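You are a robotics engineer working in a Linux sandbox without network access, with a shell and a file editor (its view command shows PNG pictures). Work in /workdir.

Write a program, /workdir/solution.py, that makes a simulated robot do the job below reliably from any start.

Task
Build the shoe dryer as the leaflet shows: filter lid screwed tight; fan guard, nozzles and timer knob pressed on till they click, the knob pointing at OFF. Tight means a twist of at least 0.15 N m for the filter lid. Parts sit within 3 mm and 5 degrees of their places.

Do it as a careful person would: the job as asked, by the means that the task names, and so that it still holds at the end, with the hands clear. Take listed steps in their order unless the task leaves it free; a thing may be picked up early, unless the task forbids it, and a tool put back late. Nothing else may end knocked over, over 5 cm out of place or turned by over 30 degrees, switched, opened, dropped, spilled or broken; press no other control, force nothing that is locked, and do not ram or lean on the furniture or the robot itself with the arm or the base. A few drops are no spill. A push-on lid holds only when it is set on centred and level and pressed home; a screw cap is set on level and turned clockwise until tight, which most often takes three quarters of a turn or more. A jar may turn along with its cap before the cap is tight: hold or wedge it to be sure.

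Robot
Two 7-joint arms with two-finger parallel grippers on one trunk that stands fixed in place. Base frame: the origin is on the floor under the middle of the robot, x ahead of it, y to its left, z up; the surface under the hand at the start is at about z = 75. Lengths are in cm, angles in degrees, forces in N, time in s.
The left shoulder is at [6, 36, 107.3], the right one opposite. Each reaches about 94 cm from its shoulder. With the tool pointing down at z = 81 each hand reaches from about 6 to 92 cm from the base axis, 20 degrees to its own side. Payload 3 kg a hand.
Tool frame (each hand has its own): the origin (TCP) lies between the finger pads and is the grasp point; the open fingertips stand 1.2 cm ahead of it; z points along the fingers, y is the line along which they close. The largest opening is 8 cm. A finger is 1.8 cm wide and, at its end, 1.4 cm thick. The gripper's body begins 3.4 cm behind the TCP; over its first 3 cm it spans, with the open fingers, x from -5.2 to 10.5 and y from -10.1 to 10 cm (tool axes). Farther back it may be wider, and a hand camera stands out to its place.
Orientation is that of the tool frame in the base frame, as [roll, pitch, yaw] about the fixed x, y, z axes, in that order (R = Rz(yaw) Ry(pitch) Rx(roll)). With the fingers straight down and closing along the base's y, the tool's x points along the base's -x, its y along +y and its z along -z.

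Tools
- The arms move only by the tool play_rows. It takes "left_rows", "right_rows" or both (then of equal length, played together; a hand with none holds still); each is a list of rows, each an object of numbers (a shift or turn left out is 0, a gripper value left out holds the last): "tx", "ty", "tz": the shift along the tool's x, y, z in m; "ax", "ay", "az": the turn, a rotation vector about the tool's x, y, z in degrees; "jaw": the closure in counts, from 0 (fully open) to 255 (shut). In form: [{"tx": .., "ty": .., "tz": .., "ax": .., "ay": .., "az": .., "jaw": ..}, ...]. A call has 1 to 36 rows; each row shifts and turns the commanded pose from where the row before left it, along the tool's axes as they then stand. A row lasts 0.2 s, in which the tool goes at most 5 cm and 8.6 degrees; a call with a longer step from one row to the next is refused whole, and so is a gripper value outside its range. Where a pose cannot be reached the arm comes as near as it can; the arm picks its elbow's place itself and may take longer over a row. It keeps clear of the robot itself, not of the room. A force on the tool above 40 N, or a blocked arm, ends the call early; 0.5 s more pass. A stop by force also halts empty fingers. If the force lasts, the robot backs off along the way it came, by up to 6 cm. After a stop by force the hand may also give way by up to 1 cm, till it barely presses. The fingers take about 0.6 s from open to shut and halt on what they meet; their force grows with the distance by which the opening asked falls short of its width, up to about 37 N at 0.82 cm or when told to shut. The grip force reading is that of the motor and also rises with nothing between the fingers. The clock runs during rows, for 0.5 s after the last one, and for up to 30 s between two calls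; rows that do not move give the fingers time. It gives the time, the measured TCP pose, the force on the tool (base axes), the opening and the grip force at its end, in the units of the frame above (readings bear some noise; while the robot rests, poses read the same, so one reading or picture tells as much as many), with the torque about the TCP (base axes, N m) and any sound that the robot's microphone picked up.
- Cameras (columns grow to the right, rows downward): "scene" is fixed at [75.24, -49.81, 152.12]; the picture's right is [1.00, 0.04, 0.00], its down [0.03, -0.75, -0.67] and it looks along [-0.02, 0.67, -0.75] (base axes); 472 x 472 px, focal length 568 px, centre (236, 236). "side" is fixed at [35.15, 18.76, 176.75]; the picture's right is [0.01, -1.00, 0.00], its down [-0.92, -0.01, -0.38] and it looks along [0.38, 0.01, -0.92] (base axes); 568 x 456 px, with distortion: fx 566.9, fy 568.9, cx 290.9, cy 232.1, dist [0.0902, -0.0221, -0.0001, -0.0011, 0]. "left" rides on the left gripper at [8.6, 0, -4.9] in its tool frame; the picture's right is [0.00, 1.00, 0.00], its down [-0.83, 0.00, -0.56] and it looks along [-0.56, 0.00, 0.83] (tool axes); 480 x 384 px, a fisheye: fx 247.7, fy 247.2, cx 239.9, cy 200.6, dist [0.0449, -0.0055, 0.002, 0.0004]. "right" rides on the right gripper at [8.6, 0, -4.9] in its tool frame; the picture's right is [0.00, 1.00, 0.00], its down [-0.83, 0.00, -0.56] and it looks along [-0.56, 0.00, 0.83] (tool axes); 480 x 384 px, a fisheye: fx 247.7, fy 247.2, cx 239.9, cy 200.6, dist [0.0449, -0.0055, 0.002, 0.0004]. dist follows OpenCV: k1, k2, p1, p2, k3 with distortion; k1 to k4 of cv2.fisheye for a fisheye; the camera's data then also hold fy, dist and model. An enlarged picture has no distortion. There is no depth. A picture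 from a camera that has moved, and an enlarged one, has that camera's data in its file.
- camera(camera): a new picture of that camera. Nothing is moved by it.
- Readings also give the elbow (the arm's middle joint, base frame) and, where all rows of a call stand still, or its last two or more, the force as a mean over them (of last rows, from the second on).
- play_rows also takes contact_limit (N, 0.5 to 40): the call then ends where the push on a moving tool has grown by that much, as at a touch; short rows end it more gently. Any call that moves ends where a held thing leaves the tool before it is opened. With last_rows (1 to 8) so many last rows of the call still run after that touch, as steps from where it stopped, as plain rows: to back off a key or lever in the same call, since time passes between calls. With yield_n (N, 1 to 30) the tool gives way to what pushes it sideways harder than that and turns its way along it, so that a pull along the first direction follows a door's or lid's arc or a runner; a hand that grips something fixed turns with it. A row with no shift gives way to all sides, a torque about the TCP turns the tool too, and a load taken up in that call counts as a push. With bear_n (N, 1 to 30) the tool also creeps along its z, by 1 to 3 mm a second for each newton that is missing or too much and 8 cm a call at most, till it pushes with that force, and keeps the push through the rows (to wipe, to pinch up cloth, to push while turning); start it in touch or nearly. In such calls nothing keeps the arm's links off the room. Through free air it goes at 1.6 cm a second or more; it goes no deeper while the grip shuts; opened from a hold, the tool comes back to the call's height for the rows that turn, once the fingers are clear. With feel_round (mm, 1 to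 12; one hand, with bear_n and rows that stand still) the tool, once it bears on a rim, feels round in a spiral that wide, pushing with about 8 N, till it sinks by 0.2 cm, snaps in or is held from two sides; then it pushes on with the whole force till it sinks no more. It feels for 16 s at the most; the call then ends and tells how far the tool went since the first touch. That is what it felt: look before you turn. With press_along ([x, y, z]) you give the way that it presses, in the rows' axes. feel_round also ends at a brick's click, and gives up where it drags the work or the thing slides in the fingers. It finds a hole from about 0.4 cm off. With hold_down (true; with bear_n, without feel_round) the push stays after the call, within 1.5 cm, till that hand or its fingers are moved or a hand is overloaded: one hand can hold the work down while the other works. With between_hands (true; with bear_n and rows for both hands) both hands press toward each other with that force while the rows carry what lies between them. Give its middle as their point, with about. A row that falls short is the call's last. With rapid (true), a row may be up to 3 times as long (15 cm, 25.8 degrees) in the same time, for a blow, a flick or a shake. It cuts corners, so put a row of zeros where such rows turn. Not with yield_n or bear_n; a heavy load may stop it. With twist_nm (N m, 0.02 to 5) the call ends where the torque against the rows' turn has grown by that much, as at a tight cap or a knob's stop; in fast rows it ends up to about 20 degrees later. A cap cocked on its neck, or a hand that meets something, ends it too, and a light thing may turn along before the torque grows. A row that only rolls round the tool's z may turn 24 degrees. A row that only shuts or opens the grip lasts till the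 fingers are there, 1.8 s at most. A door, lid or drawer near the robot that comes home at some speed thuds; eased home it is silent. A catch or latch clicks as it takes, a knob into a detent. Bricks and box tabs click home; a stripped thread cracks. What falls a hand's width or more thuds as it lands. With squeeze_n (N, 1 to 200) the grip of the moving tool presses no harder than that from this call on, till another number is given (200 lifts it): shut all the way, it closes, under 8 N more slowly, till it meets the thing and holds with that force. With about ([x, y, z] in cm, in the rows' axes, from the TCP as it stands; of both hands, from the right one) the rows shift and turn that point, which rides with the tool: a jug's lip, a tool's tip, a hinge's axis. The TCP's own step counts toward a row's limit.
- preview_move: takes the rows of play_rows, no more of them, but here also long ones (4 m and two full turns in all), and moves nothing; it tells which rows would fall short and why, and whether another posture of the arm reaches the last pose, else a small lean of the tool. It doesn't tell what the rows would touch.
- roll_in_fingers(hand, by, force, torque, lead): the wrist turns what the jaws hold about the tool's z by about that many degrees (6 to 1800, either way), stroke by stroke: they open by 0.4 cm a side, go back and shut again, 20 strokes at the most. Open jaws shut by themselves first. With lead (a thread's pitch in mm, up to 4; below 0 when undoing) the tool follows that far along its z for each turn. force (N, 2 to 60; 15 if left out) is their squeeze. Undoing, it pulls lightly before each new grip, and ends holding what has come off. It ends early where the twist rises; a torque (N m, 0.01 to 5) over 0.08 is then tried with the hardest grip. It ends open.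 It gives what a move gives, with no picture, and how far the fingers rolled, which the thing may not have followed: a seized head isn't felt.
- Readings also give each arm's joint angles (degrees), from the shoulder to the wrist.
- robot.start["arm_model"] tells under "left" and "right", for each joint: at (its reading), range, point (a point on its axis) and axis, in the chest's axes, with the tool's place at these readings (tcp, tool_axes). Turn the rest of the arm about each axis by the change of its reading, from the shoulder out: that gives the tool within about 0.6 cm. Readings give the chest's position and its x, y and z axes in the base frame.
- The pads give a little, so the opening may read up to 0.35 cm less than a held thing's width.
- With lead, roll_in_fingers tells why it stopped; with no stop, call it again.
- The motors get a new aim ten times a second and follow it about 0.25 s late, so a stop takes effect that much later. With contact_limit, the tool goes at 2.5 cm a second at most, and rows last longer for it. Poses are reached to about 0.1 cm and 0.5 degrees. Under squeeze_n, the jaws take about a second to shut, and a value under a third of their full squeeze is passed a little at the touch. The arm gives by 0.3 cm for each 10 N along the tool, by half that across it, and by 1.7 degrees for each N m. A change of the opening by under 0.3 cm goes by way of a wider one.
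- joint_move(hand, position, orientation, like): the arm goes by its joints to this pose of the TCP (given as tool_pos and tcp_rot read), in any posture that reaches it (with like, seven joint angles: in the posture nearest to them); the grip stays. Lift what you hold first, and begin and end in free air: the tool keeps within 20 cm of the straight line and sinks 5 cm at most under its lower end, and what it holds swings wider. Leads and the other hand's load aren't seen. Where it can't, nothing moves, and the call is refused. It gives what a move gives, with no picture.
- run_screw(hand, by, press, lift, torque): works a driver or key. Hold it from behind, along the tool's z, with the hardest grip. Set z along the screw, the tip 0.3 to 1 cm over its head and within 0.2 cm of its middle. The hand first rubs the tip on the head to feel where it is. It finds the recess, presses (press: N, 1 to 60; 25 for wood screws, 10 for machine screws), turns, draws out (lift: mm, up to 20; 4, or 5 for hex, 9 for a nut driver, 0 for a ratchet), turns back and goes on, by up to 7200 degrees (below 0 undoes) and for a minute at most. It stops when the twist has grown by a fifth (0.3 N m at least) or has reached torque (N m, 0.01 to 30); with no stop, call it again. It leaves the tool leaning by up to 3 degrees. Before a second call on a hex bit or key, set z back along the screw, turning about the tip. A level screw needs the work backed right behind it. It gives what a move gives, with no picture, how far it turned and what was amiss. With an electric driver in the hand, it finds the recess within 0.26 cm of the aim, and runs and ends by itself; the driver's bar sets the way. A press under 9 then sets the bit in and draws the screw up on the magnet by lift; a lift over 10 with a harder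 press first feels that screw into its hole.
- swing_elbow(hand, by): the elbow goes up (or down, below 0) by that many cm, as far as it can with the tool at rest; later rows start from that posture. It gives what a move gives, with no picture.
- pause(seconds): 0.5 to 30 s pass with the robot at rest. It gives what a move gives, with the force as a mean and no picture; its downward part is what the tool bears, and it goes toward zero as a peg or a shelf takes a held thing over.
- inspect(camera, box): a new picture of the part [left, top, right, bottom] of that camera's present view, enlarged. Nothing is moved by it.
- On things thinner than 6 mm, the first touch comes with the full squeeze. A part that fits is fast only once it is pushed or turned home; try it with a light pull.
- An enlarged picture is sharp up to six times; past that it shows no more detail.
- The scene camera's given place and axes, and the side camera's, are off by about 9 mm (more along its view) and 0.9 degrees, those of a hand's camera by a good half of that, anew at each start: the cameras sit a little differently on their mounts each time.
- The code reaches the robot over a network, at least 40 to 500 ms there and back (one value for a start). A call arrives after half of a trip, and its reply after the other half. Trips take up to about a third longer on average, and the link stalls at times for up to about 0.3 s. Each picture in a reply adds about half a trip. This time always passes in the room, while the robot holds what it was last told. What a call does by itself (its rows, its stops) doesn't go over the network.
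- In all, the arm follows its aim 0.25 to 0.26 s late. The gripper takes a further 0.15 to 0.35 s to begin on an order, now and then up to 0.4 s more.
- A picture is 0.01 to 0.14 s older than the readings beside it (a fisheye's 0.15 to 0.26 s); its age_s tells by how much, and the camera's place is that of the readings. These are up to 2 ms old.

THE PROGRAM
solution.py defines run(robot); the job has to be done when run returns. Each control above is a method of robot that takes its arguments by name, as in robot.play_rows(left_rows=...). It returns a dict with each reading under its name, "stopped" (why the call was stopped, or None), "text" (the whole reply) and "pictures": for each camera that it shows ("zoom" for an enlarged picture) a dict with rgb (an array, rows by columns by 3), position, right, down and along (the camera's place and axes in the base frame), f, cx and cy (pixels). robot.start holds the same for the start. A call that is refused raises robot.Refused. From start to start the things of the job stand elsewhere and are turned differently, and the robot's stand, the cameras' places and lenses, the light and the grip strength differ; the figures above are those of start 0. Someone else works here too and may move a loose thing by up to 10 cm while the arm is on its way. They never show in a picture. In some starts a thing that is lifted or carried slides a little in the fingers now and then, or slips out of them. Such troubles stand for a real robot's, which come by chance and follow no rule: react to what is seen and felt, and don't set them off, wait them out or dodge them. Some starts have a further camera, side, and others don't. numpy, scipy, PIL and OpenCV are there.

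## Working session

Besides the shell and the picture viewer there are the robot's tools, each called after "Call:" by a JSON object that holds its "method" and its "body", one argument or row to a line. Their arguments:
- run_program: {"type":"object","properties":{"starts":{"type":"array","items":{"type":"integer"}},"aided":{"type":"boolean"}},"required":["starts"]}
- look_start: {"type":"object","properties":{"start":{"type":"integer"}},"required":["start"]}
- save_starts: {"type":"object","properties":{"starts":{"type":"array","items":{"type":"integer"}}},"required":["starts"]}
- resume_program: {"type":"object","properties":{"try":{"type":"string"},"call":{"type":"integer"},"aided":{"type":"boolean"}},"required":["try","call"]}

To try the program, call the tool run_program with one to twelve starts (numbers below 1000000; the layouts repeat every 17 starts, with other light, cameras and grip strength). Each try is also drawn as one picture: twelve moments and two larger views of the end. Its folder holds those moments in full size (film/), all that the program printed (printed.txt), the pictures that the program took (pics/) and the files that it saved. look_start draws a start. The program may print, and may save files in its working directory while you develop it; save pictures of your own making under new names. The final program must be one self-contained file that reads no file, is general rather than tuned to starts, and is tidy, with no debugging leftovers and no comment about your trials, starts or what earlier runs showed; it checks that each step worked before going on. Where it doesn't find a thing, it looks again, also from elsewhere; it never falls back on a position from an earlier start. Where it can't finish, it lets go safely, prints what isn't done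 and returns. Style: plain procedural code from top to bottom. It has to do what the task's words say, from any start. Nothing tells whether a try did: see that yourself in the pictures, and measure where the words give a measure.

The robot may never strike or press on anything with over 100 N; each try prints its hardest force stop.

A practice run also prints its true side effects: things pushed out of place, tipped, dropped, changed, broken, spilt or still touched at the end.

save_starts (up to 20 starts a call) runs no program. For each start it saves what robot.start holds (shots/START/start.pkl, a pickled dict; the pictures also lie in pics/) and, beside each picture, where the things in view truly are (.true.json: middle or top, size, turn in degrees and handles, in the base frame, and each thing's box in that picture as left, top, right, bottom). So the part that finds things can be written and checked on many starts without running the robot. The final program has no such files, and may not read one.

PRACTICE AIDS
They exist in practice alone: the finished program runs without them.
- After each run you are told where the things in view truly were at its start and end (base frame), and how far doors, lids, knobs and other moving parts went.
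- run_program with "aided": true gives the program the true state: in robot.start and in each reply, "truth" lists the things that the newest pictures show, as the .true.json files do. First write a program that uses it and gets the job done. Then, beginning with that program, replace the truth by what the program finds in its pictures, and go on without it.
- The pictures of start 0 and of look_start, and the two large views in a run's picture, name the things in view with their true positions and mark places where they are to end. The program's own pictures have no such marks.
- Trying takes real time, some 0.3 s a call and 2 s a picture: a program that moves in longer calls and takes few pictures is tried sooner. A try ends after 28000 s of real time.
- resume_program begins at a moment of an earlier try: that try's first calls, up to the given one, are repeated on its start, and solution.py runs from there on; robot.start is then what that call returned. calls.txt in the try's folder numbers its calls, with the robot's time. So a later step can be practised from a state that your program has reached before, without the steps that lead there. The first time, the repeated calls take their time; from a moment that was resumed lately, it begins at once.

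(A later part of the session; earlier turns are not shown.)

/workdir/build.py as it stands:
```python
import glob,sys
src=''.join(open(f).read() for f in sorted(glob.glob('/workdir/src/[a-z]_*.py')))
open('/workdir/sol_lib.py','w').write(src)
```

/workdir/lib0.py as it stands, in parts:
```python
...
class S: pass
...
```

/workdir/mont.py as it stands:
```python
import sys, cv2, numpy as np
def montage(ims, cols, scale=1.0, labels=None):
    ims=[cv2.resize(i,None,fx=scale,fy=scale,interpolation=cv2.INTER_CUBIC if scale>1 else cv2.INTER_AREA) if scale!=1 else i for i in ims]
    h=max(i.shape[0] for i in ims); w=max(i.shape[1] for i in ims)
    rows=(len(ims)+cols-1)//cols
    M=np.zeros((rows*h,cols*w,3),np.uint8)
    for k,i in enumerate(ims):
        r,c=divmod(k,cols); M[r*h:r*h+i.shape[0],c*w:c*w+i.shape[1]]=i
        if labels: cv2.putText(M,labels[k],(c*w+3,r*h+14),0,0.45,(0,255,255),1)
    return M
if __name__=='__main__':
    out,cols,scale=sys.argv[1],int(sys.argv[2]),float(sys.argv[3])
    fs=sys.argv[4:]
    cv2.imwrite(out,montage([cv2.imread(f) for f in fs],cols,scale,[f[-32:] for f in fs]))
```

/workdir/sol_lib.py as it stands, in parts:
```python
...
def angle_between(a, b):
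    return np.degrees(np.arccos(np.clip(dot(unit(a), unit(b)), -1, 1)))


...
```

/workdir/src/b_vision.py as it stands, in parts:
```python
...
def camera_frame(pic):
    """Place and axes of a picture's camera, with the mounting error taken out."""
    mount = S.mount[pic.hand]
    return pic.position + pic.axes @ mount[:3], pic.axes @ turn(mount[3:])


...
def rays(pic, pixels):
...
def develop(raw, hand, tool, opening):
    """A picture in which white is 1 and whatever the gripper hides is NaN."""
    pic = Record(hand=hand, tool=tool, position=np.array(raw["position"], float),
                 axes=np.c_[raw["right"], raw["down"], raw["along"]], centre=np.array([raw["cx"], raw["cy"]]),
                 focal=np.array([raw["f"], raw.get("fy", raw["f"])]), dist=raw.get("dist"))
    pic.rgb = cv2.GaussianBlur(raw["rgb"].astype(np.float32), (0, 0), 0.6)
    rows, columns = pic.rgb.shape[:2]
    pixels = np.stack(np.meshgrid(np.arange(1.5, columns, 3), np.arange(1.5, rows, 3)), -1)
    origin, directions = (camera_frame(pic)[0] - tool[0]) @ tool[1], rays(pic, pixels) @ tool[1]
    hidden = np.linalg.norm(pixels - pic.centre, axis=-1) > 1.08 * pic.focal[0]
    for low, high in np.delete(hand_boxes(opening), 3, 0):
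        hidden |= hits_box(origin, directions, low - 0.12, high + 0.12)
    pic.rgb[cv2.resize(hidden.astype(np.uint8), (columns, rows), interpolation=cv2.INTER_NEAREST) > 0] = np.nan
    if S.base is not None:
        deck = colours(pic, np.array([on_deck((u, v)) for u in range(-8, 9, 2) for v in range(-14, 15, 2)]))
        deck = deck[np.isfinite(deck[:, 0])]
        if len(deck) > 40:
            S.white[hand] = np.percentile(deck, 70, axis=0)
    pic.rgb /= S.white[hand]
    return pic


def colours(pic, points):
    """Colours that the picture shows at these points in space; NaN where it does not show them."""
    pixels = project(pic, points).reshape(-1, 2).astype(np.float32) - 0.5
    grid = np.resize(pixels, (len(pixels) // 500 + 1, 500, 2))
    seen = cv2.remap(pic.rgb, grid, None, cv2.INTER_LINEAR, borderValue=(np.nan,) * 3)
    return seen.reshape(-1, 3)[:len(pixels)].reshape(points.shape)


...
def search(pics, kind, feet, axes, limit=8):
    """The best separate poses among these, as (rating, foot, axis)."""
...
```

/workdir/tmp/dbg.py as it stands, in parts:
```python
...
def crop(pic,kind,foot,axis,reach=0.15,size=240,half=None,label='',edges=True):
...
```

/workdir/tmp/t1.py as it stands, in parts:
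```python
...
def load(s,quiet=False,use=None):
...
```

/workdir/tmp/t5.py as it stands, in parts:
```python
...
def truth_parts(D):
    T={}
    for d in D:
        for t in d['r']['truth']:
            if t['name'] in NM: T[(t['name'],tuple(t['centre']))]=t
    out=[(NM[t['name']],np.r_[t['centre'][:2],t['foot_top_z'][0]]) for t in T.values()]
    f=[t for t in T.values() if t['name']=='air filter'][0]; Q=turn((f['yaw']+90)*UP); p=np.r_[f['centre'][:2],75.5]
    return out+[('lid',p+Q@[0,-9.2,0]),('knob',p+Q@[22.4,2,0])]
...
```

```bash
cd /workdir/tmp; cat > t7.py <<'E'
from t5 import *
ims=[]
for s in (4,11):
    P,D=load(s,True); T=truth_parts(D)
    for t in ('V1',None):
      for kind in ('wheel','guard','filter','lid','knob','tube','collar','nozzle'):
        p=[p for k,p in T if k==kind][0]; pic=P[t or ('L' if p[1]>22 else 'R')]
        f,a,sh=fit([P['V1'],P['L' if p[1]>22 else 'R']],kind,p,UP,np.diag([.5,.5,.001]),np.array([[.01,0,0],[0,.01,0.]]))
        ims.append(crop(pic,kind,f,a,0.3,label=f'{s} {kind} {sh:.2f}'))
cv2.imwrite('/workdir/tmp/a.png',montage(ims,8))
E
python3 t7.py
```

```text
(no output)
```

View /workdir/tmp/a.png

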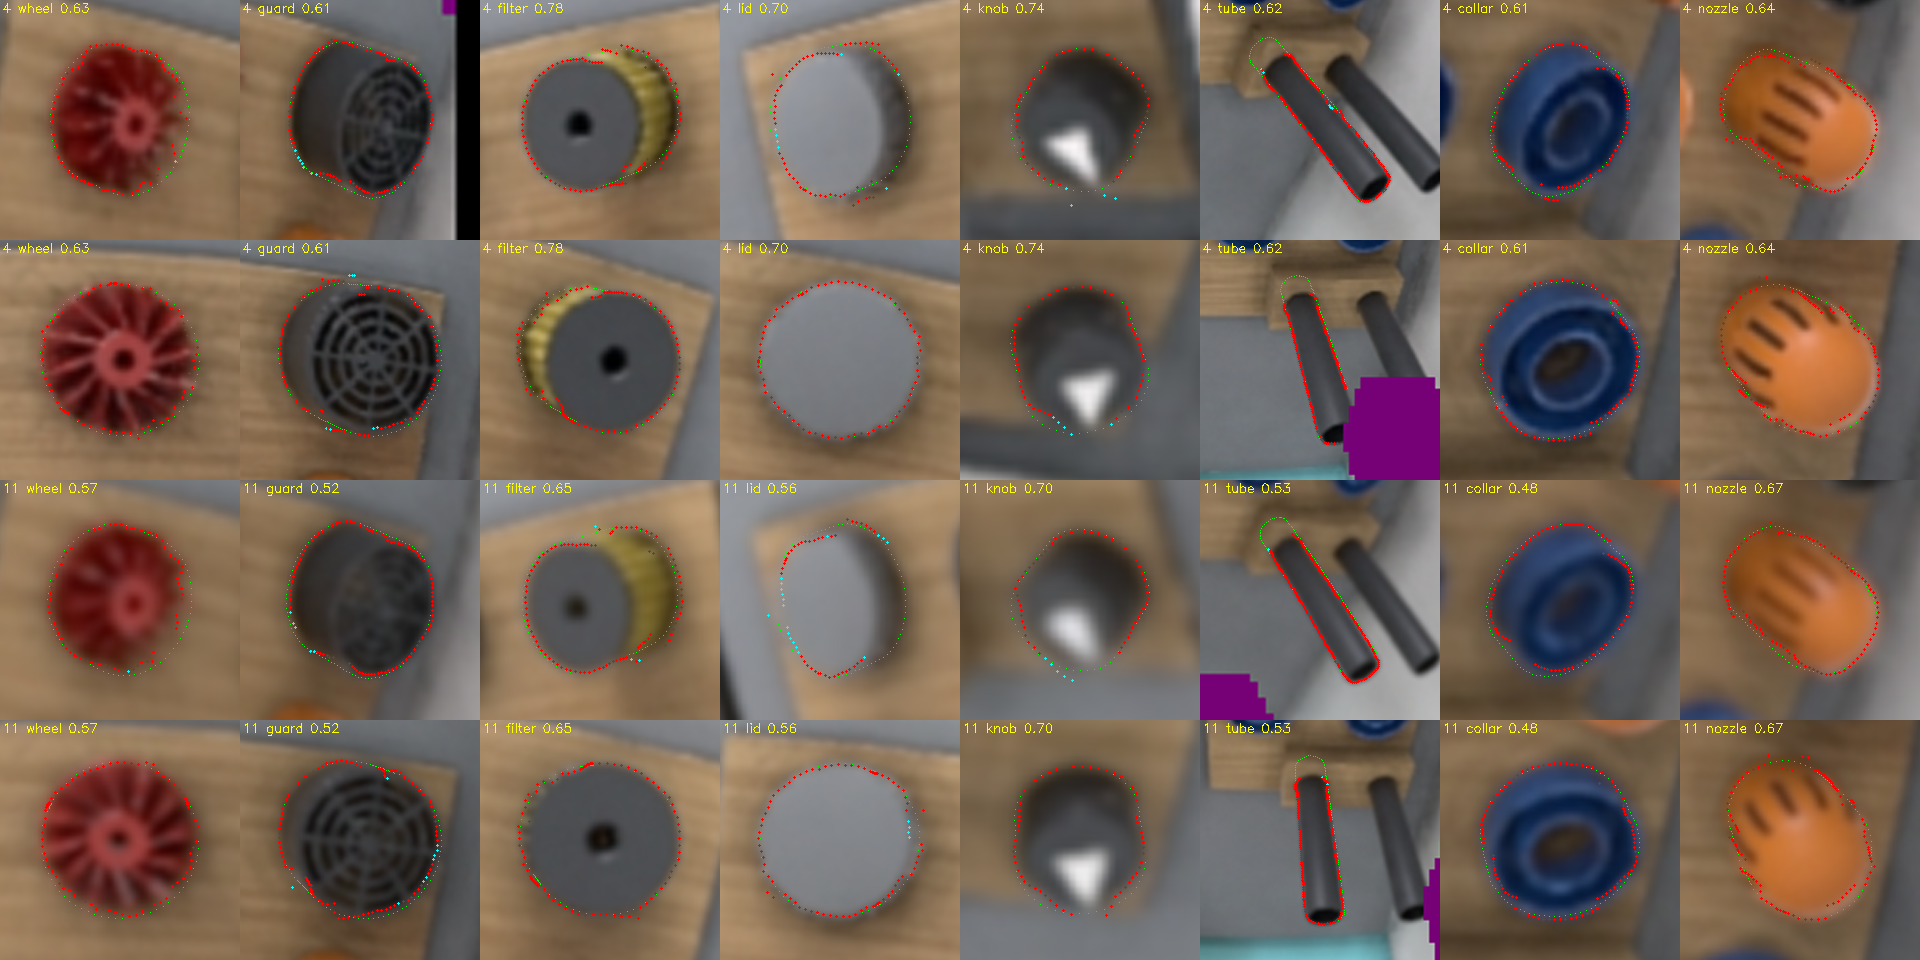

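```bash
cd /workdir/tmp; cat > t8.py <<'E'
from t5 import *
P4=pickle.load(open('/workdir/tmp/P4.pkl','rb'))
def start0():
    S.mount={h:np.array([P4[h[0]+str(i)] for i in range(6)]) for h in ('left','right')}; S.base=np.array([P4['x'],P4['y'],P4['yaw']]); S.white={'left':np.float32(170),'right':np.float32(170)}
if __name__=='__main__':
  start0()
  D=pickle.load(open('/workdir/runs/005_start0/data.pkl','rb'))
  T=dict(wheel=('whx','why'),guard=('gx','gy'),filter=('fix','fiy'),lid=('lx','ly'),knob=('knx','kny'),tube=('tx','ty'),collar=('cx','cy'),nozzle=('nx','ny'))
  T={k:np.array([P4[a],P4[b],75.5]) for k,(a,b) in T.items()}
  ims={k:[] for k in T}
  for d in D:
    w=S.white[d['hand']]; pic=develop(d,d['hand'],(d['p'],d['R']),8.0)
    if 'model' in d: wide=pic; wd=d; continue
    eye,axes=camera_frame(pic)
    X=eye+20*rays(pic,np.random.rand(500,2)*400+40); ratio=np.nanmedian(colours(pic,X)*S.white[d['hand']]/(colours(wide,X)*w),0)
    S.white[d['hand']]=w; b=S.base; S.base=None; pic=develop(d,d['hand'],(d['p'],d['R']),8.0); S.base=b
    for k,p in T.items():
        if angle_between(p+SHAPES[k][-1,1]*UP*.7-eye,axes[:,2])<5 and len(ims[k])<4:
            f,a,sh=fit([pic],k,p,UP,np.diag([.5,.5,.4]),np.array([[.5,0,0],[0,.5,0.]]))
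            print(k,'dist',np.linalg.norm(p-eye).round(),'f',pic.focal[0].round(),'ratio',ratio,'err',f-p,round(sh,2))
            ims[k].append(crop(pic,k,p,UP,0.25,label=k,size=320))
  cv2.imwrite('/workdir/tmp/a.png',montage(sum([v[:3] for v in ims.values()],[]),6))
E
python3 t8.py
```

```text
Traceback (most recent call last):
  File "/workdir/tmp/t8.py", line 22, in <module>
    cv2.imwrite('/workdir/tmp/a.png',montage(sum([v[:3] for v in ims.values()],[]),6))
                                     ~~~~~~~^^^^^^^^^^^^^^^^^^^^^^^^^^^^^^^^^^^^^^^^^
  File "/workdir/mont.py", line 4, in montage
    h=max(i.shape[0] for i in ims); w=max(i.shape[1] for i in ims)
ValueError: max() iterable argument is empty
```

View /workdir/tmp/a.png

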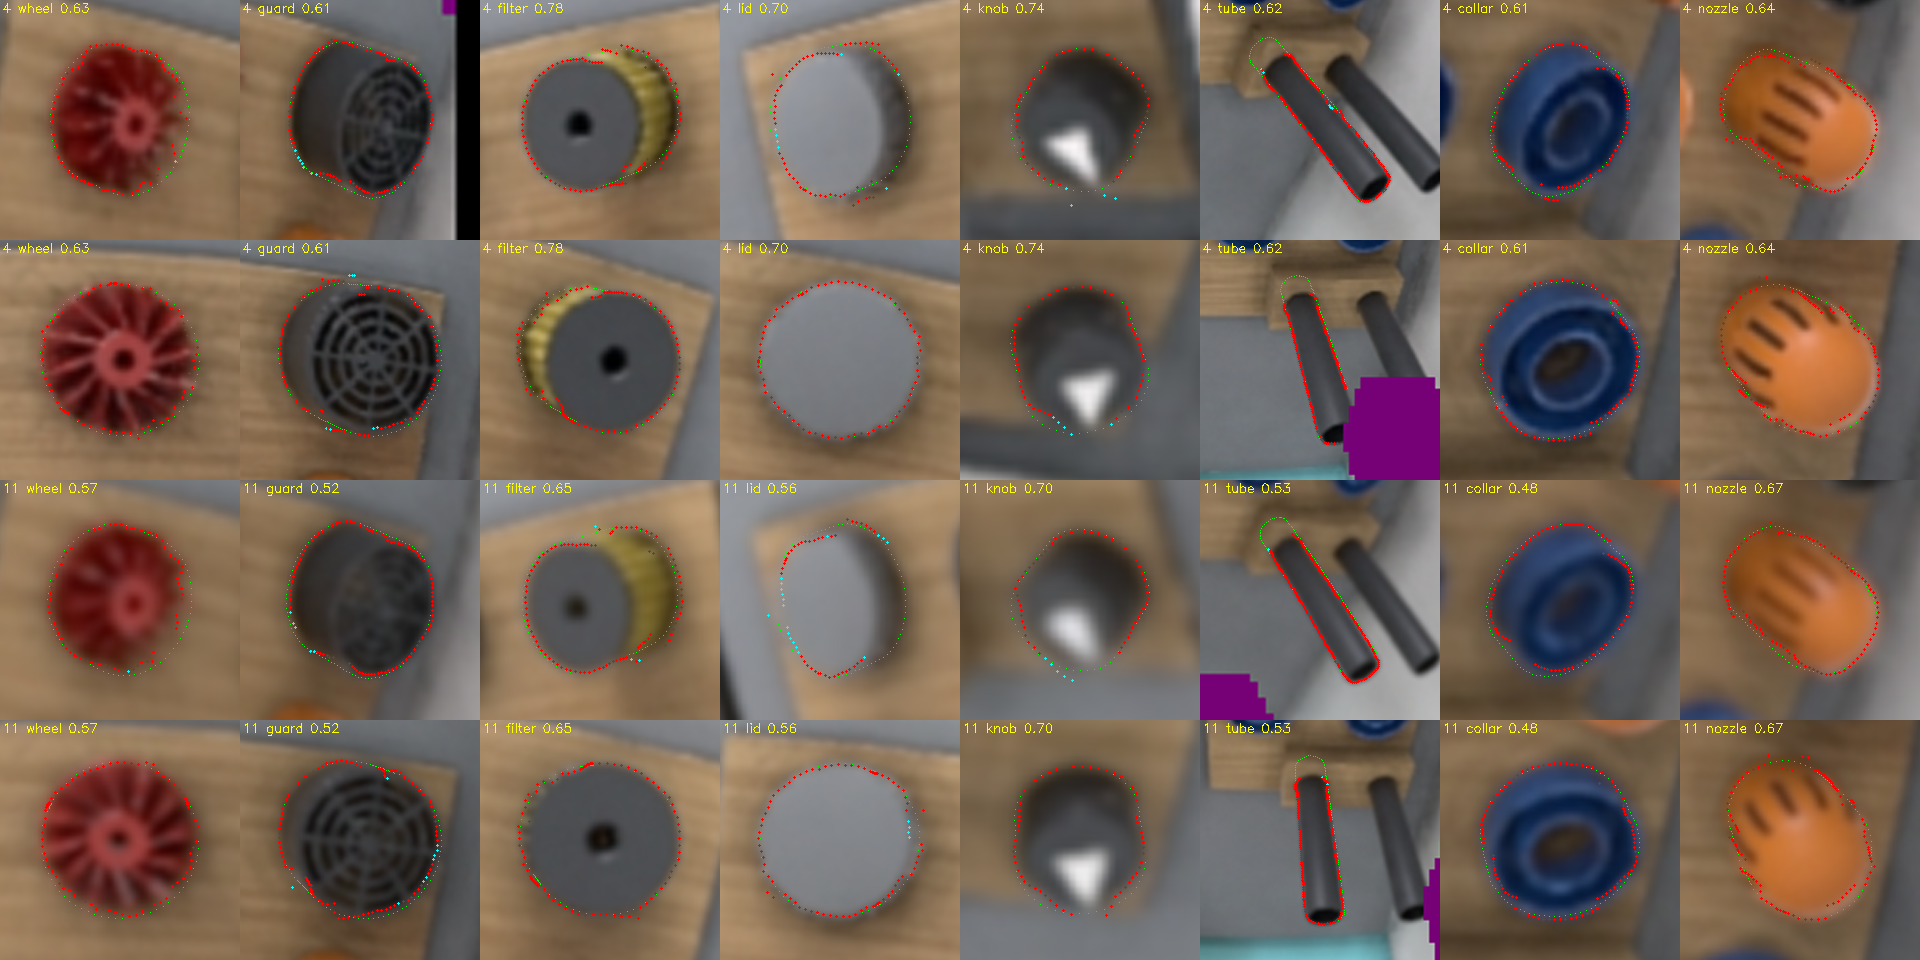

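```bash
cd /workdir; sed -i 's/    hidden = np.linalg.norm(pixels - pic.centre, axis=-1) > 1.08 \* pic.focal\[0\]/    hidden = angle_between(directions, pic.axes[:, 2] @ tool[1]) > 62/' src/b_vision.py; python3 build.py; cd tmp; sed -i 's/-eye,axes\[:,2\])<5/-eye,rays(pic,np.array([240,240.])))<5/' t8.py; python3 t8.py && echo ok
```

```text
knob dist 39.0 f 1007.0 ratio [1.122 1.118 1.117] err [0. 0. 0.] 0.0
nozzle dist 29.0 f 1262.0 ratio [1.19  1.193 1.212] err [-0.014 -0.002 -0.073] 0.77
collar dist 31.0 f 1390.0 ratio [1.35  1.352 1.354] err [ 0.276 -0.014 -1.007] 0.82
wheel dist 23.0 f 1277.0 ratio [1.168 1.159 1.17 ] err [ 0.018 -0.007 -0.014] 0.63
guard dist 28.0 f 1286.0 ratio [1.629 1.633 1.644] err [-0.184  0.361 -0.855] 0.75
nozzle dist 23.0 f 1444.0 ratio [1.029 1.023 1.032] err [ 0.008  0.01  -0.098] 0.91
collar dist 26.0 f 1339.0 ratio [1.476 1.484 1.498] err [ 0.304  0.234 -0.795] 0.85
wheel dist 21.0 f 1419.0 ratio [1.    0.977 0.97 ] err [0.004 0.003 0.04 ] 0.63
guard dist 25.0 f 1288.0 ratio [1.304 1.316 1.332] err [ 0.297 -0.004 -0.248] 0.94
collar dist 35.0 f 1329.0 ratio [1.066 1.063 1.062] err [ 0.375  0.024 -0.131] 0.38
nozzle dist 27.0 f 1329.0 ratio [1.066 1.063 1.062] err [ 0.696  0.058 -0.312] 0.91
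collar dist 35.0 f 1282.0 ratio [0.896 0.89  0.884] err [ 0.304  0.017 -0.105] 0.4
nozzle dist 27.0 f 1282.0 ratio [0.896 0.89  0.884] err [ 0.753  0.066 -0.349] 0.9
filter dist 31.0 f 1013.0 ratio [1.031 1.024 1.029] err [0.028 0.058 0.135] 0.93
lid dist 35.0 f 757.0 ratio [1.045 1.044 1.044] err [ 0.019 -0.254 -0.287] 0.8
knob dist 36.0 f 1419.0 ratio [1.198 1.207 1.211] err [-0.045  0.556 -0.107] 0.17
knob dist 32.0 f 737.0 ratio [1.126 1.128 1.128] err [-0.186  0.261 -0.172] 0.14
filter dist 27.0 f 1289.0 ratio [1.1   1.1   1.107] err [-0.023  0.043  0.14 ] 1.0
lid dist 30.0 f 1302.0 ratio [1.1   1.103 1.099] err [ 0.002 -0.037 -0.057] 0.88
knob dist 33.0 f 1141.0 ratio [1.126 1.126 1.128] err [-0.207  0.222 -0.12 ] 0.22
filter dist 22.0 f 1373.0 ratio [1.077 1.083 1.085] err [-0.016 -0.008  0.004] 1.0
lid dist 23.0 f 1320.0 ratio [1.037 1.037 1.043] err [ 0.141 -0.043 -0.005] 0.8
ok
```

View /workdir/tmp/a.png

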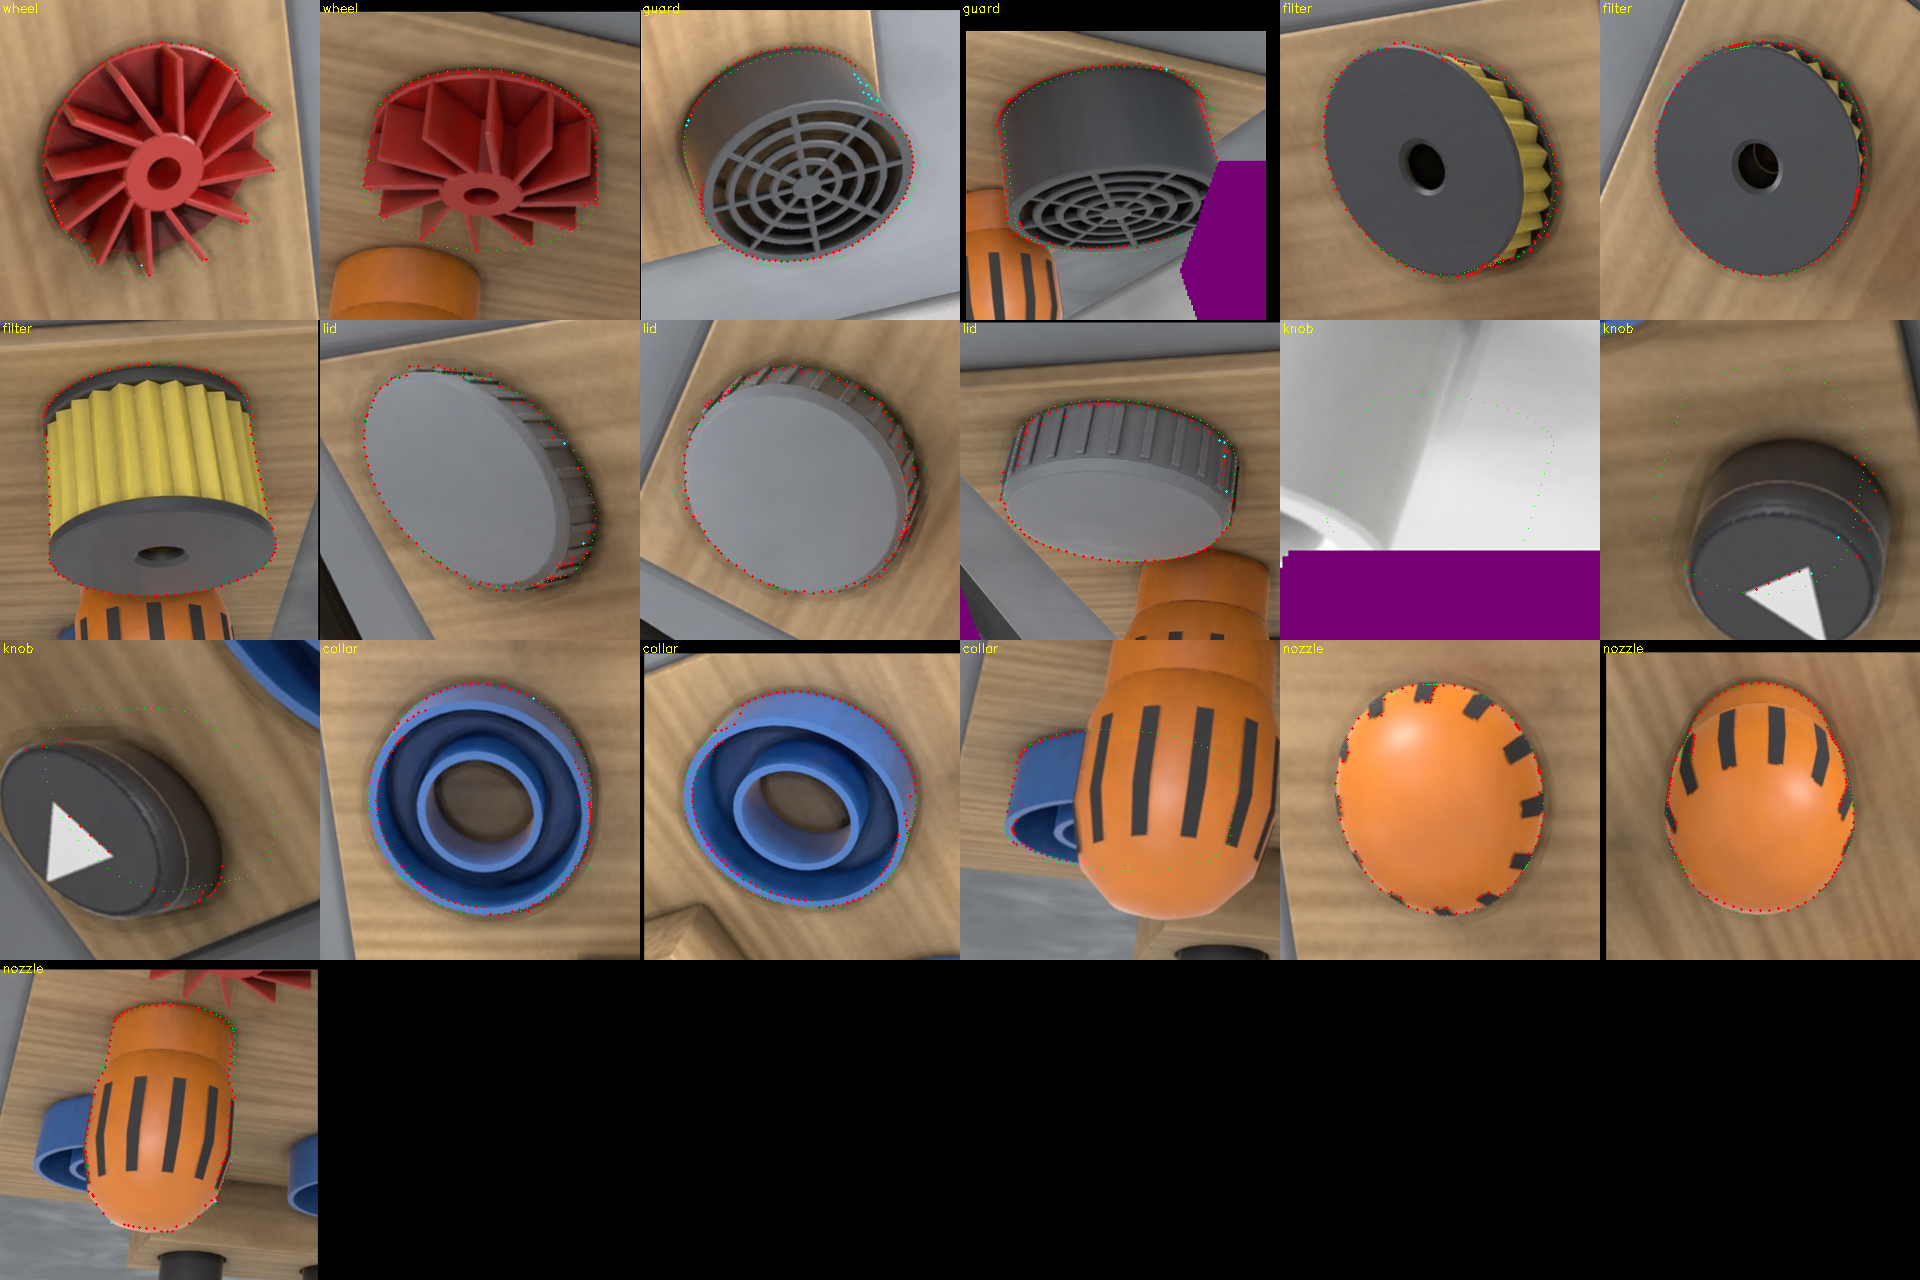

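```bash
cd /workdir; ls runs/006_start0/pics/*.png runs/007_start0/pics/*.png | xargs -n1 basename | tr '\n' ' '; python3 mont.py tmp/a.png 5 0.8 $(ls runs/006_start0/pics/*_left.png runs/007_start0/pics/*_left.png | grep -v 000_ | head -25); cat runs/006_start0/pics/$(ls runs/006_start0/pics | grep left.json | sed -n 2p)
```

```text
000_left.png 000_right.png 000_scene.png 000_side.png 022_left.png 023_zoom.png 034_left.png 035_zoom.png 038_left.png 039_zoom.png 042_left.png 043_zoom.png 067_left.png 068_zoom.png 078_left.png 079_zoom.png 088_left.png 089_zoom.png 102_left.png 103_zoom.png 110_left.png 111_zoom.png 131_left.png 132_zoom.png 139_left.png 140_zoom.png 147_left.png 148_zoom.png 149_zoom.png 159_left.png 160_zoom.png 176_left.png 177_zoom.png 194_left.png 195_zoom.png 211_left.png 213_zoom.png 216_left.png 217_zoom.png 223_left.png 224_zoom.png 241_left.png 242_zoom.png 245_left.png 246_zoom.png 252_left.png 253_zoom.png 268_left.png 269_zoom.png 280_left.png 281_zoom.png {"position": [46.5, 45.01, 94.84], "right": [-0.0006, 1.0, -0.0042], "down": [0.827, 0.0028, 0.5622], "along": [0.5622, -0.0031, -0.827], "f": 247.7, "cx": 239.9, "cy": 200.6, "fy": 247.2, "dist": [0.0449, -0.0055, 0.002, 0.0004], "model": "fisheye", "age_s": 0.17}
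```

View /workdir/tmp/a.png

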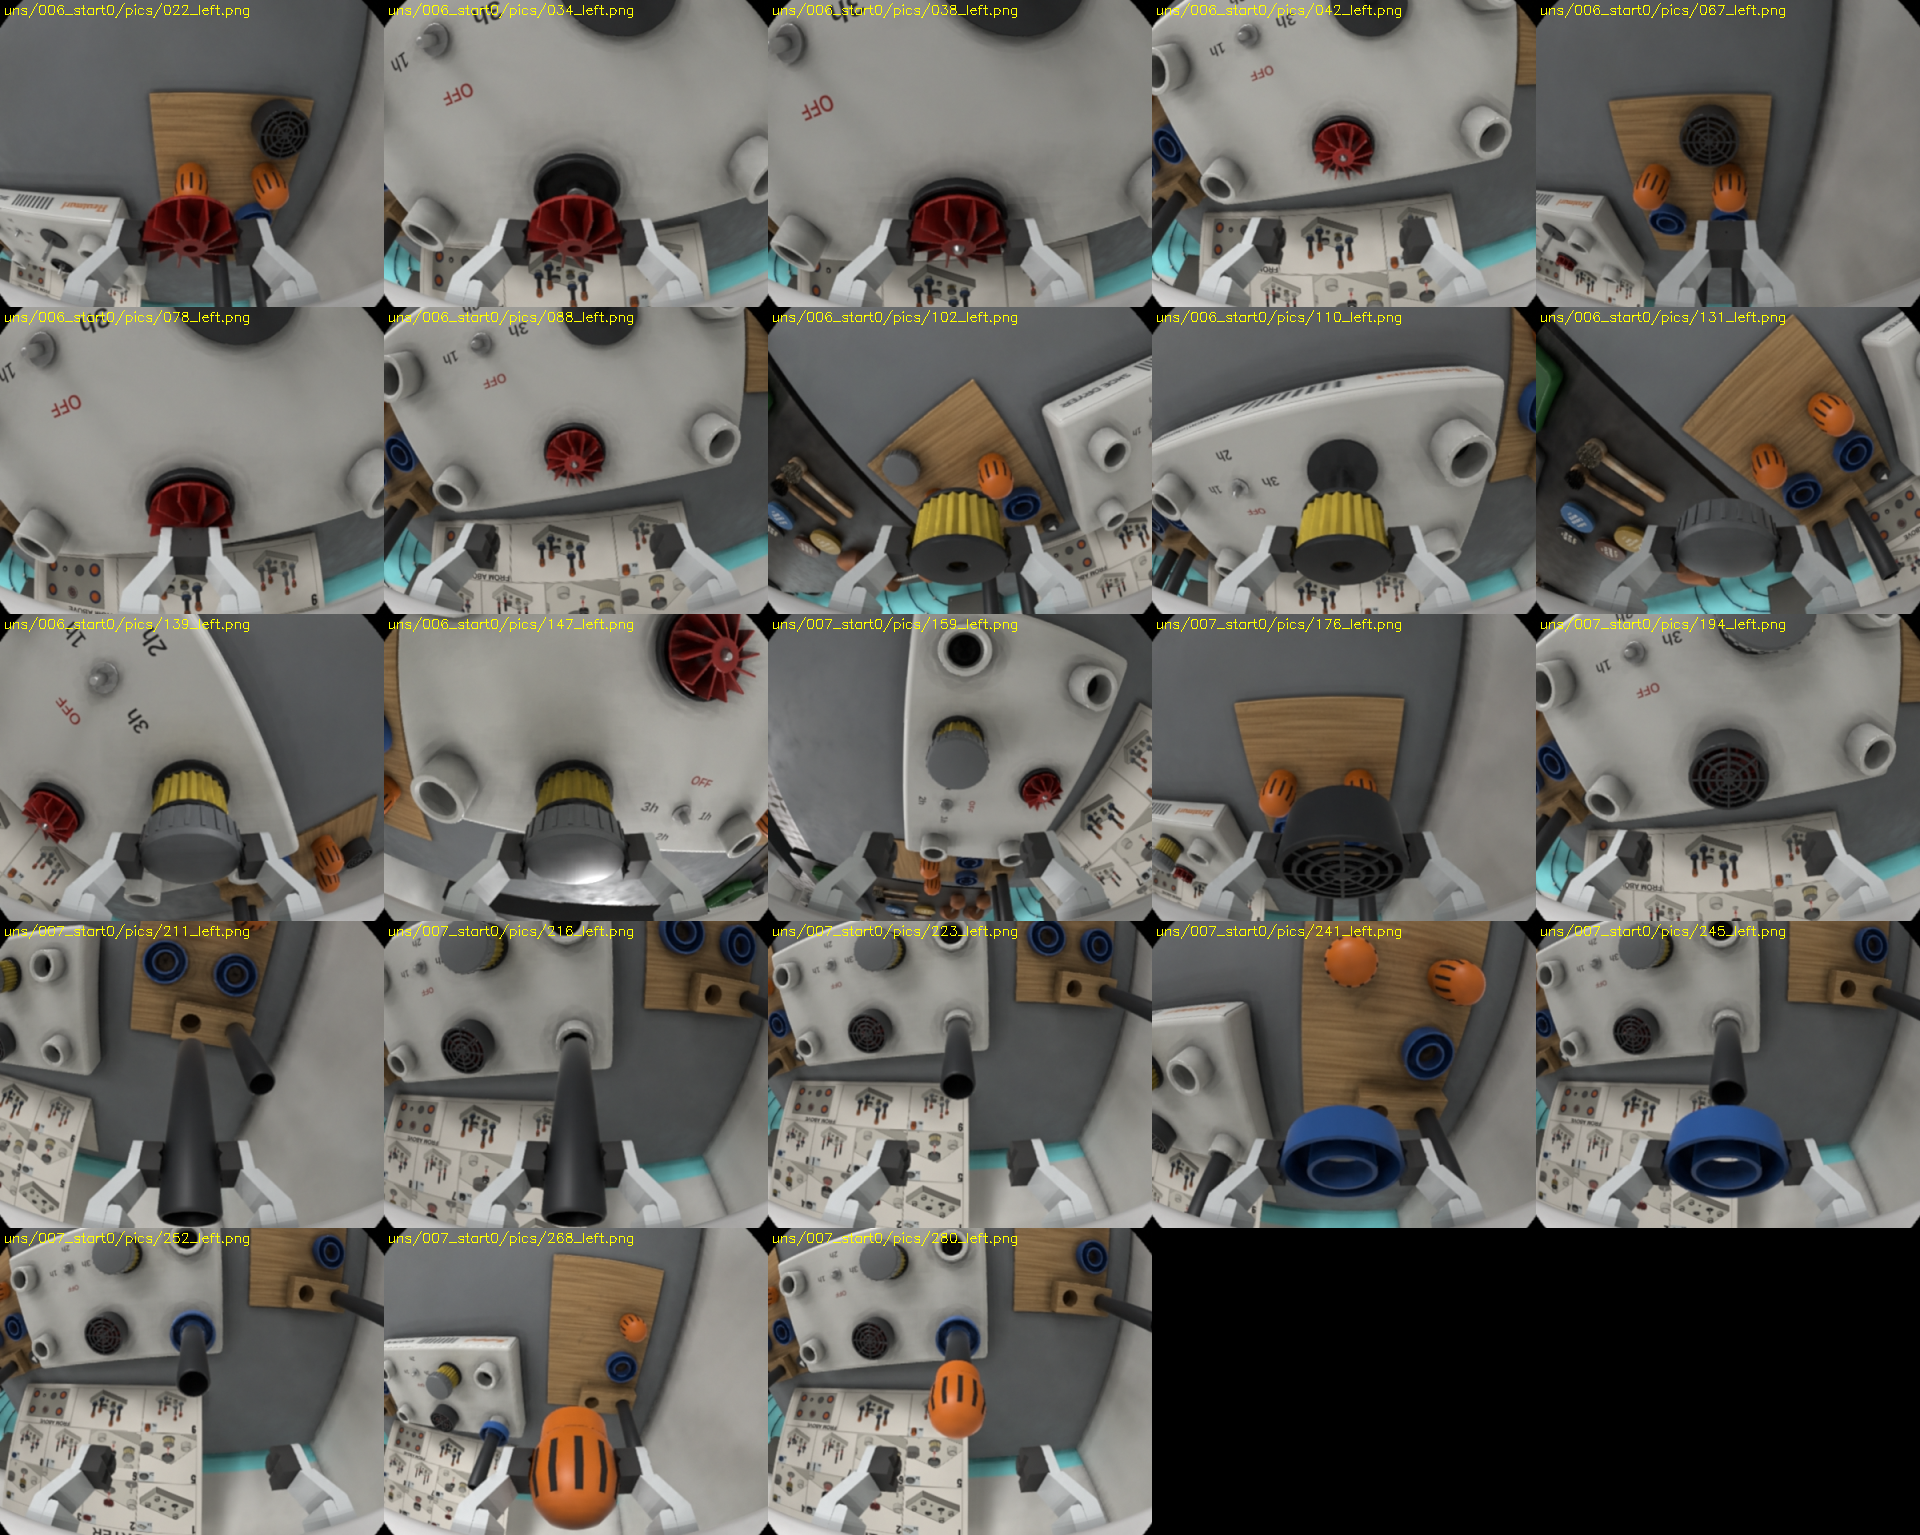

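```bash
cd /workdir; grep -n "pick(" e4.py e5.py | head -20; cd tmp; cat > t9.py <<'E'
from t8 import *
import json
st=pickle.load(open('/workdir/shots/0/start.pkl','rb'))
def rawpic(path):
    d=json.load(open(path+'.json')); d={k:(np.array(v) if isinstance(v,list) else v) for k,v in d.items()}; d['rgb']=cv2.imread(path+'.png')[...,::-1]; return d
def toolof(d,h):
    q=st['pictures'][h]; R0=Rotation.from_euler('xyz',st[h+'_tcp_rot'],degrees=True).as_matrix()
    A0=R0.T@np.c_[q['right'],q['down'],q['along']]; o=R0.T@(q['position']-st[h+'_tool_pos'])
    R=np.c_[d['right'],d['down'],d['along']]@A0.T; return d['position']-R@o,R
start0(); ims=[]
for run,n,kind,w in ((6,22,'wheel',4.37),(6,34,'wheel',4.37),(6,102,'filter',4.36),(6,110,'filter',4.36),(6,131,'lid',4.66),(6,139,'lid',4.66),(7,176,'guard',5.77),(7,211,'tube',2.52),(7,216,'tube',2.52),(7,241,'collar',5.55),(7,245,'collar',5.55),(7,268,'nozzle',3.81)):
    d=rawpic(f'/workdir/runs/00{run}_start0/pics/{n:03d}_left'); p,R=toolof(d,'left'); pic=develop(d,'left',(p,R),w); H=SHAPES[kind][-1,1]; t0=time.time()
    g0=13 if kind=='tube' else H*.7
    x,z,a=[v.ravel() for v in np.meshgrid(np.arange(-1.5,1.6,.25),np.arange(-2,2.1,.25),np.radians(np.arange(-20,21,2 if kind=='tube' else 5)))]
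    ax=np.c_[np.sin(a),0*a,-np.cos(a)]; ft=np.c_[x,0*x,z]-g0*ax
    r,f,a=search([pic],kind,p+ft@R.T,ax@R.T,1)[0]; f0,a0=R.T@(f-p),R.T@a
    f,a,sh=fit([pic],kind,f,a,R.T*np.array([[.5],[.1],[.5]]),np.array([R[:,1]*8,np.cross(R[:,1],a)*1]))
    at=R.T@a; ft=R.T@(f-p)
    print(n,kind,round(r,2),f0,np.degrees(a0[0]).round(1),'->',round(sh,2),ft,np.degrees(at[:2]).round(2),'x at tcp',round(ft[0]-at[0]*ft[2]/at[2],2),round(time.time()-t0,2))
    ims.append(crop(pic,kind,f,a,0.15,label=f'{n}',size=400))
cv2.imwrite('/workdir/tmp/a.png',montage(ims,4))
E
python3 t9.py && echo ok
```

```text
e4.py:10:    pick(h,[55.12,45],76.95,ori(0,0),6.0); shot(h)
e4.py:15:    pick(h,[55.1,54.2],77.6,ori(0,0),7.6,sq=30); shot(h,80)
e4.py:22:    pick(h,[63.89,-6.28],77.9,R,6.0,up=92); shot(h)
e4.py:28:    pick(h,[65.02,-15.42],76.95,R,6.5,sq=30,up=92); shot(h)
e5.py:14:    pick(h,[55.9,52.2],77.6,ori(0,0),7.8,sq=30); shot(h,80)
e5.py:22:    pick(h,[77.52,49.6],88.3,ori(10,0),5.0,sq=30,up=99); shot(h,80)
e5.py:29:    pick(h,[70.05,45],76.95,ori(5,0),7.4,sq=20,up=90); shot(h,80)
e5.py:34:    pick(h,[62.05,45.02],78.5,ori(5,0),6,sq=30,up=103); shot(h,80)
22 wheel 0.73 [-0.08   0.     1.715] -9.9 -> 0.7 [-0.443  0.023  2.068] [-6.48 -0.25] x at tcp -0.68 0.03
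34 wheel 0.73 [ 0.42  -0.     1.465] -9.9 -> 0.79 [-0.367  0.028  2.041] [-7.78 -0.17] x at tcp -0.65 0.03
102 filter 0.74 [-0.718  0.     2.723] 19.6 -> 0.98 [-0.232  0.011  2.566] [ 1.18 -0.14] x at tcp -0.18 0.05
110 filter 0.72 [0.115 0.    2.318] -9.9 -> 1.0 [-0.105  0.009  2.477] [-1.55  0.17] x at tcp -0.17 0.05
131 lid 0.59 [0.592 0.    1.046] -5.0 -> 0.94 [-0.026 -0.032  1.428] [-0.87  0.35] x at tcp -0.05 0.04
139 lid 0.59 [-0.432 -0.     1.534] 9.9 -> 0.96 [-0.065  0.019  1.484] [-0.21 -0.3 ] x at tcp -0.07 0.04
176 guard 0.66 [-0.59 -0.    2.43] 9.9 -> 0.99 [-0.247 -0.     2.354] [ 1.02 -0.16] x at tcp -0.21 0.05
211 tube 0.63 [-1.507  0.001 12.303] 9.9 -> 0.86 [-0.736  0.065 12.372] [ 2.54 -0.28] x at tcp -0.19 0.19
216 tube 0.54 [-2.333 -0.001 12.497] 15.8 -> 0.73 [-1.087  0.119 12.675] [ 4.93 -0.54] x at tcp 0.01 0.11
241 collar 0.72 [-0.951 -0.     1.366] -14.8 -> 0.89 [-2.381 -0.005  2.219] [-8.62 -0.38] x at tcp -2.72 0.04
245 collar 0.74 [-1.201 -0.     1.616] -14.8 -> 0.88 [-1.946 -0.003  1.943] [-10.69  -0.52] x at tcp -2.31 0.04
268 nozzle 0.79 [-0.15  -0.     3.188] 9.9 -> 0.73 [-0.453 -0.036  3.52 ] [1.73 0.27] x at tcp -0.35 0.05
ok
```

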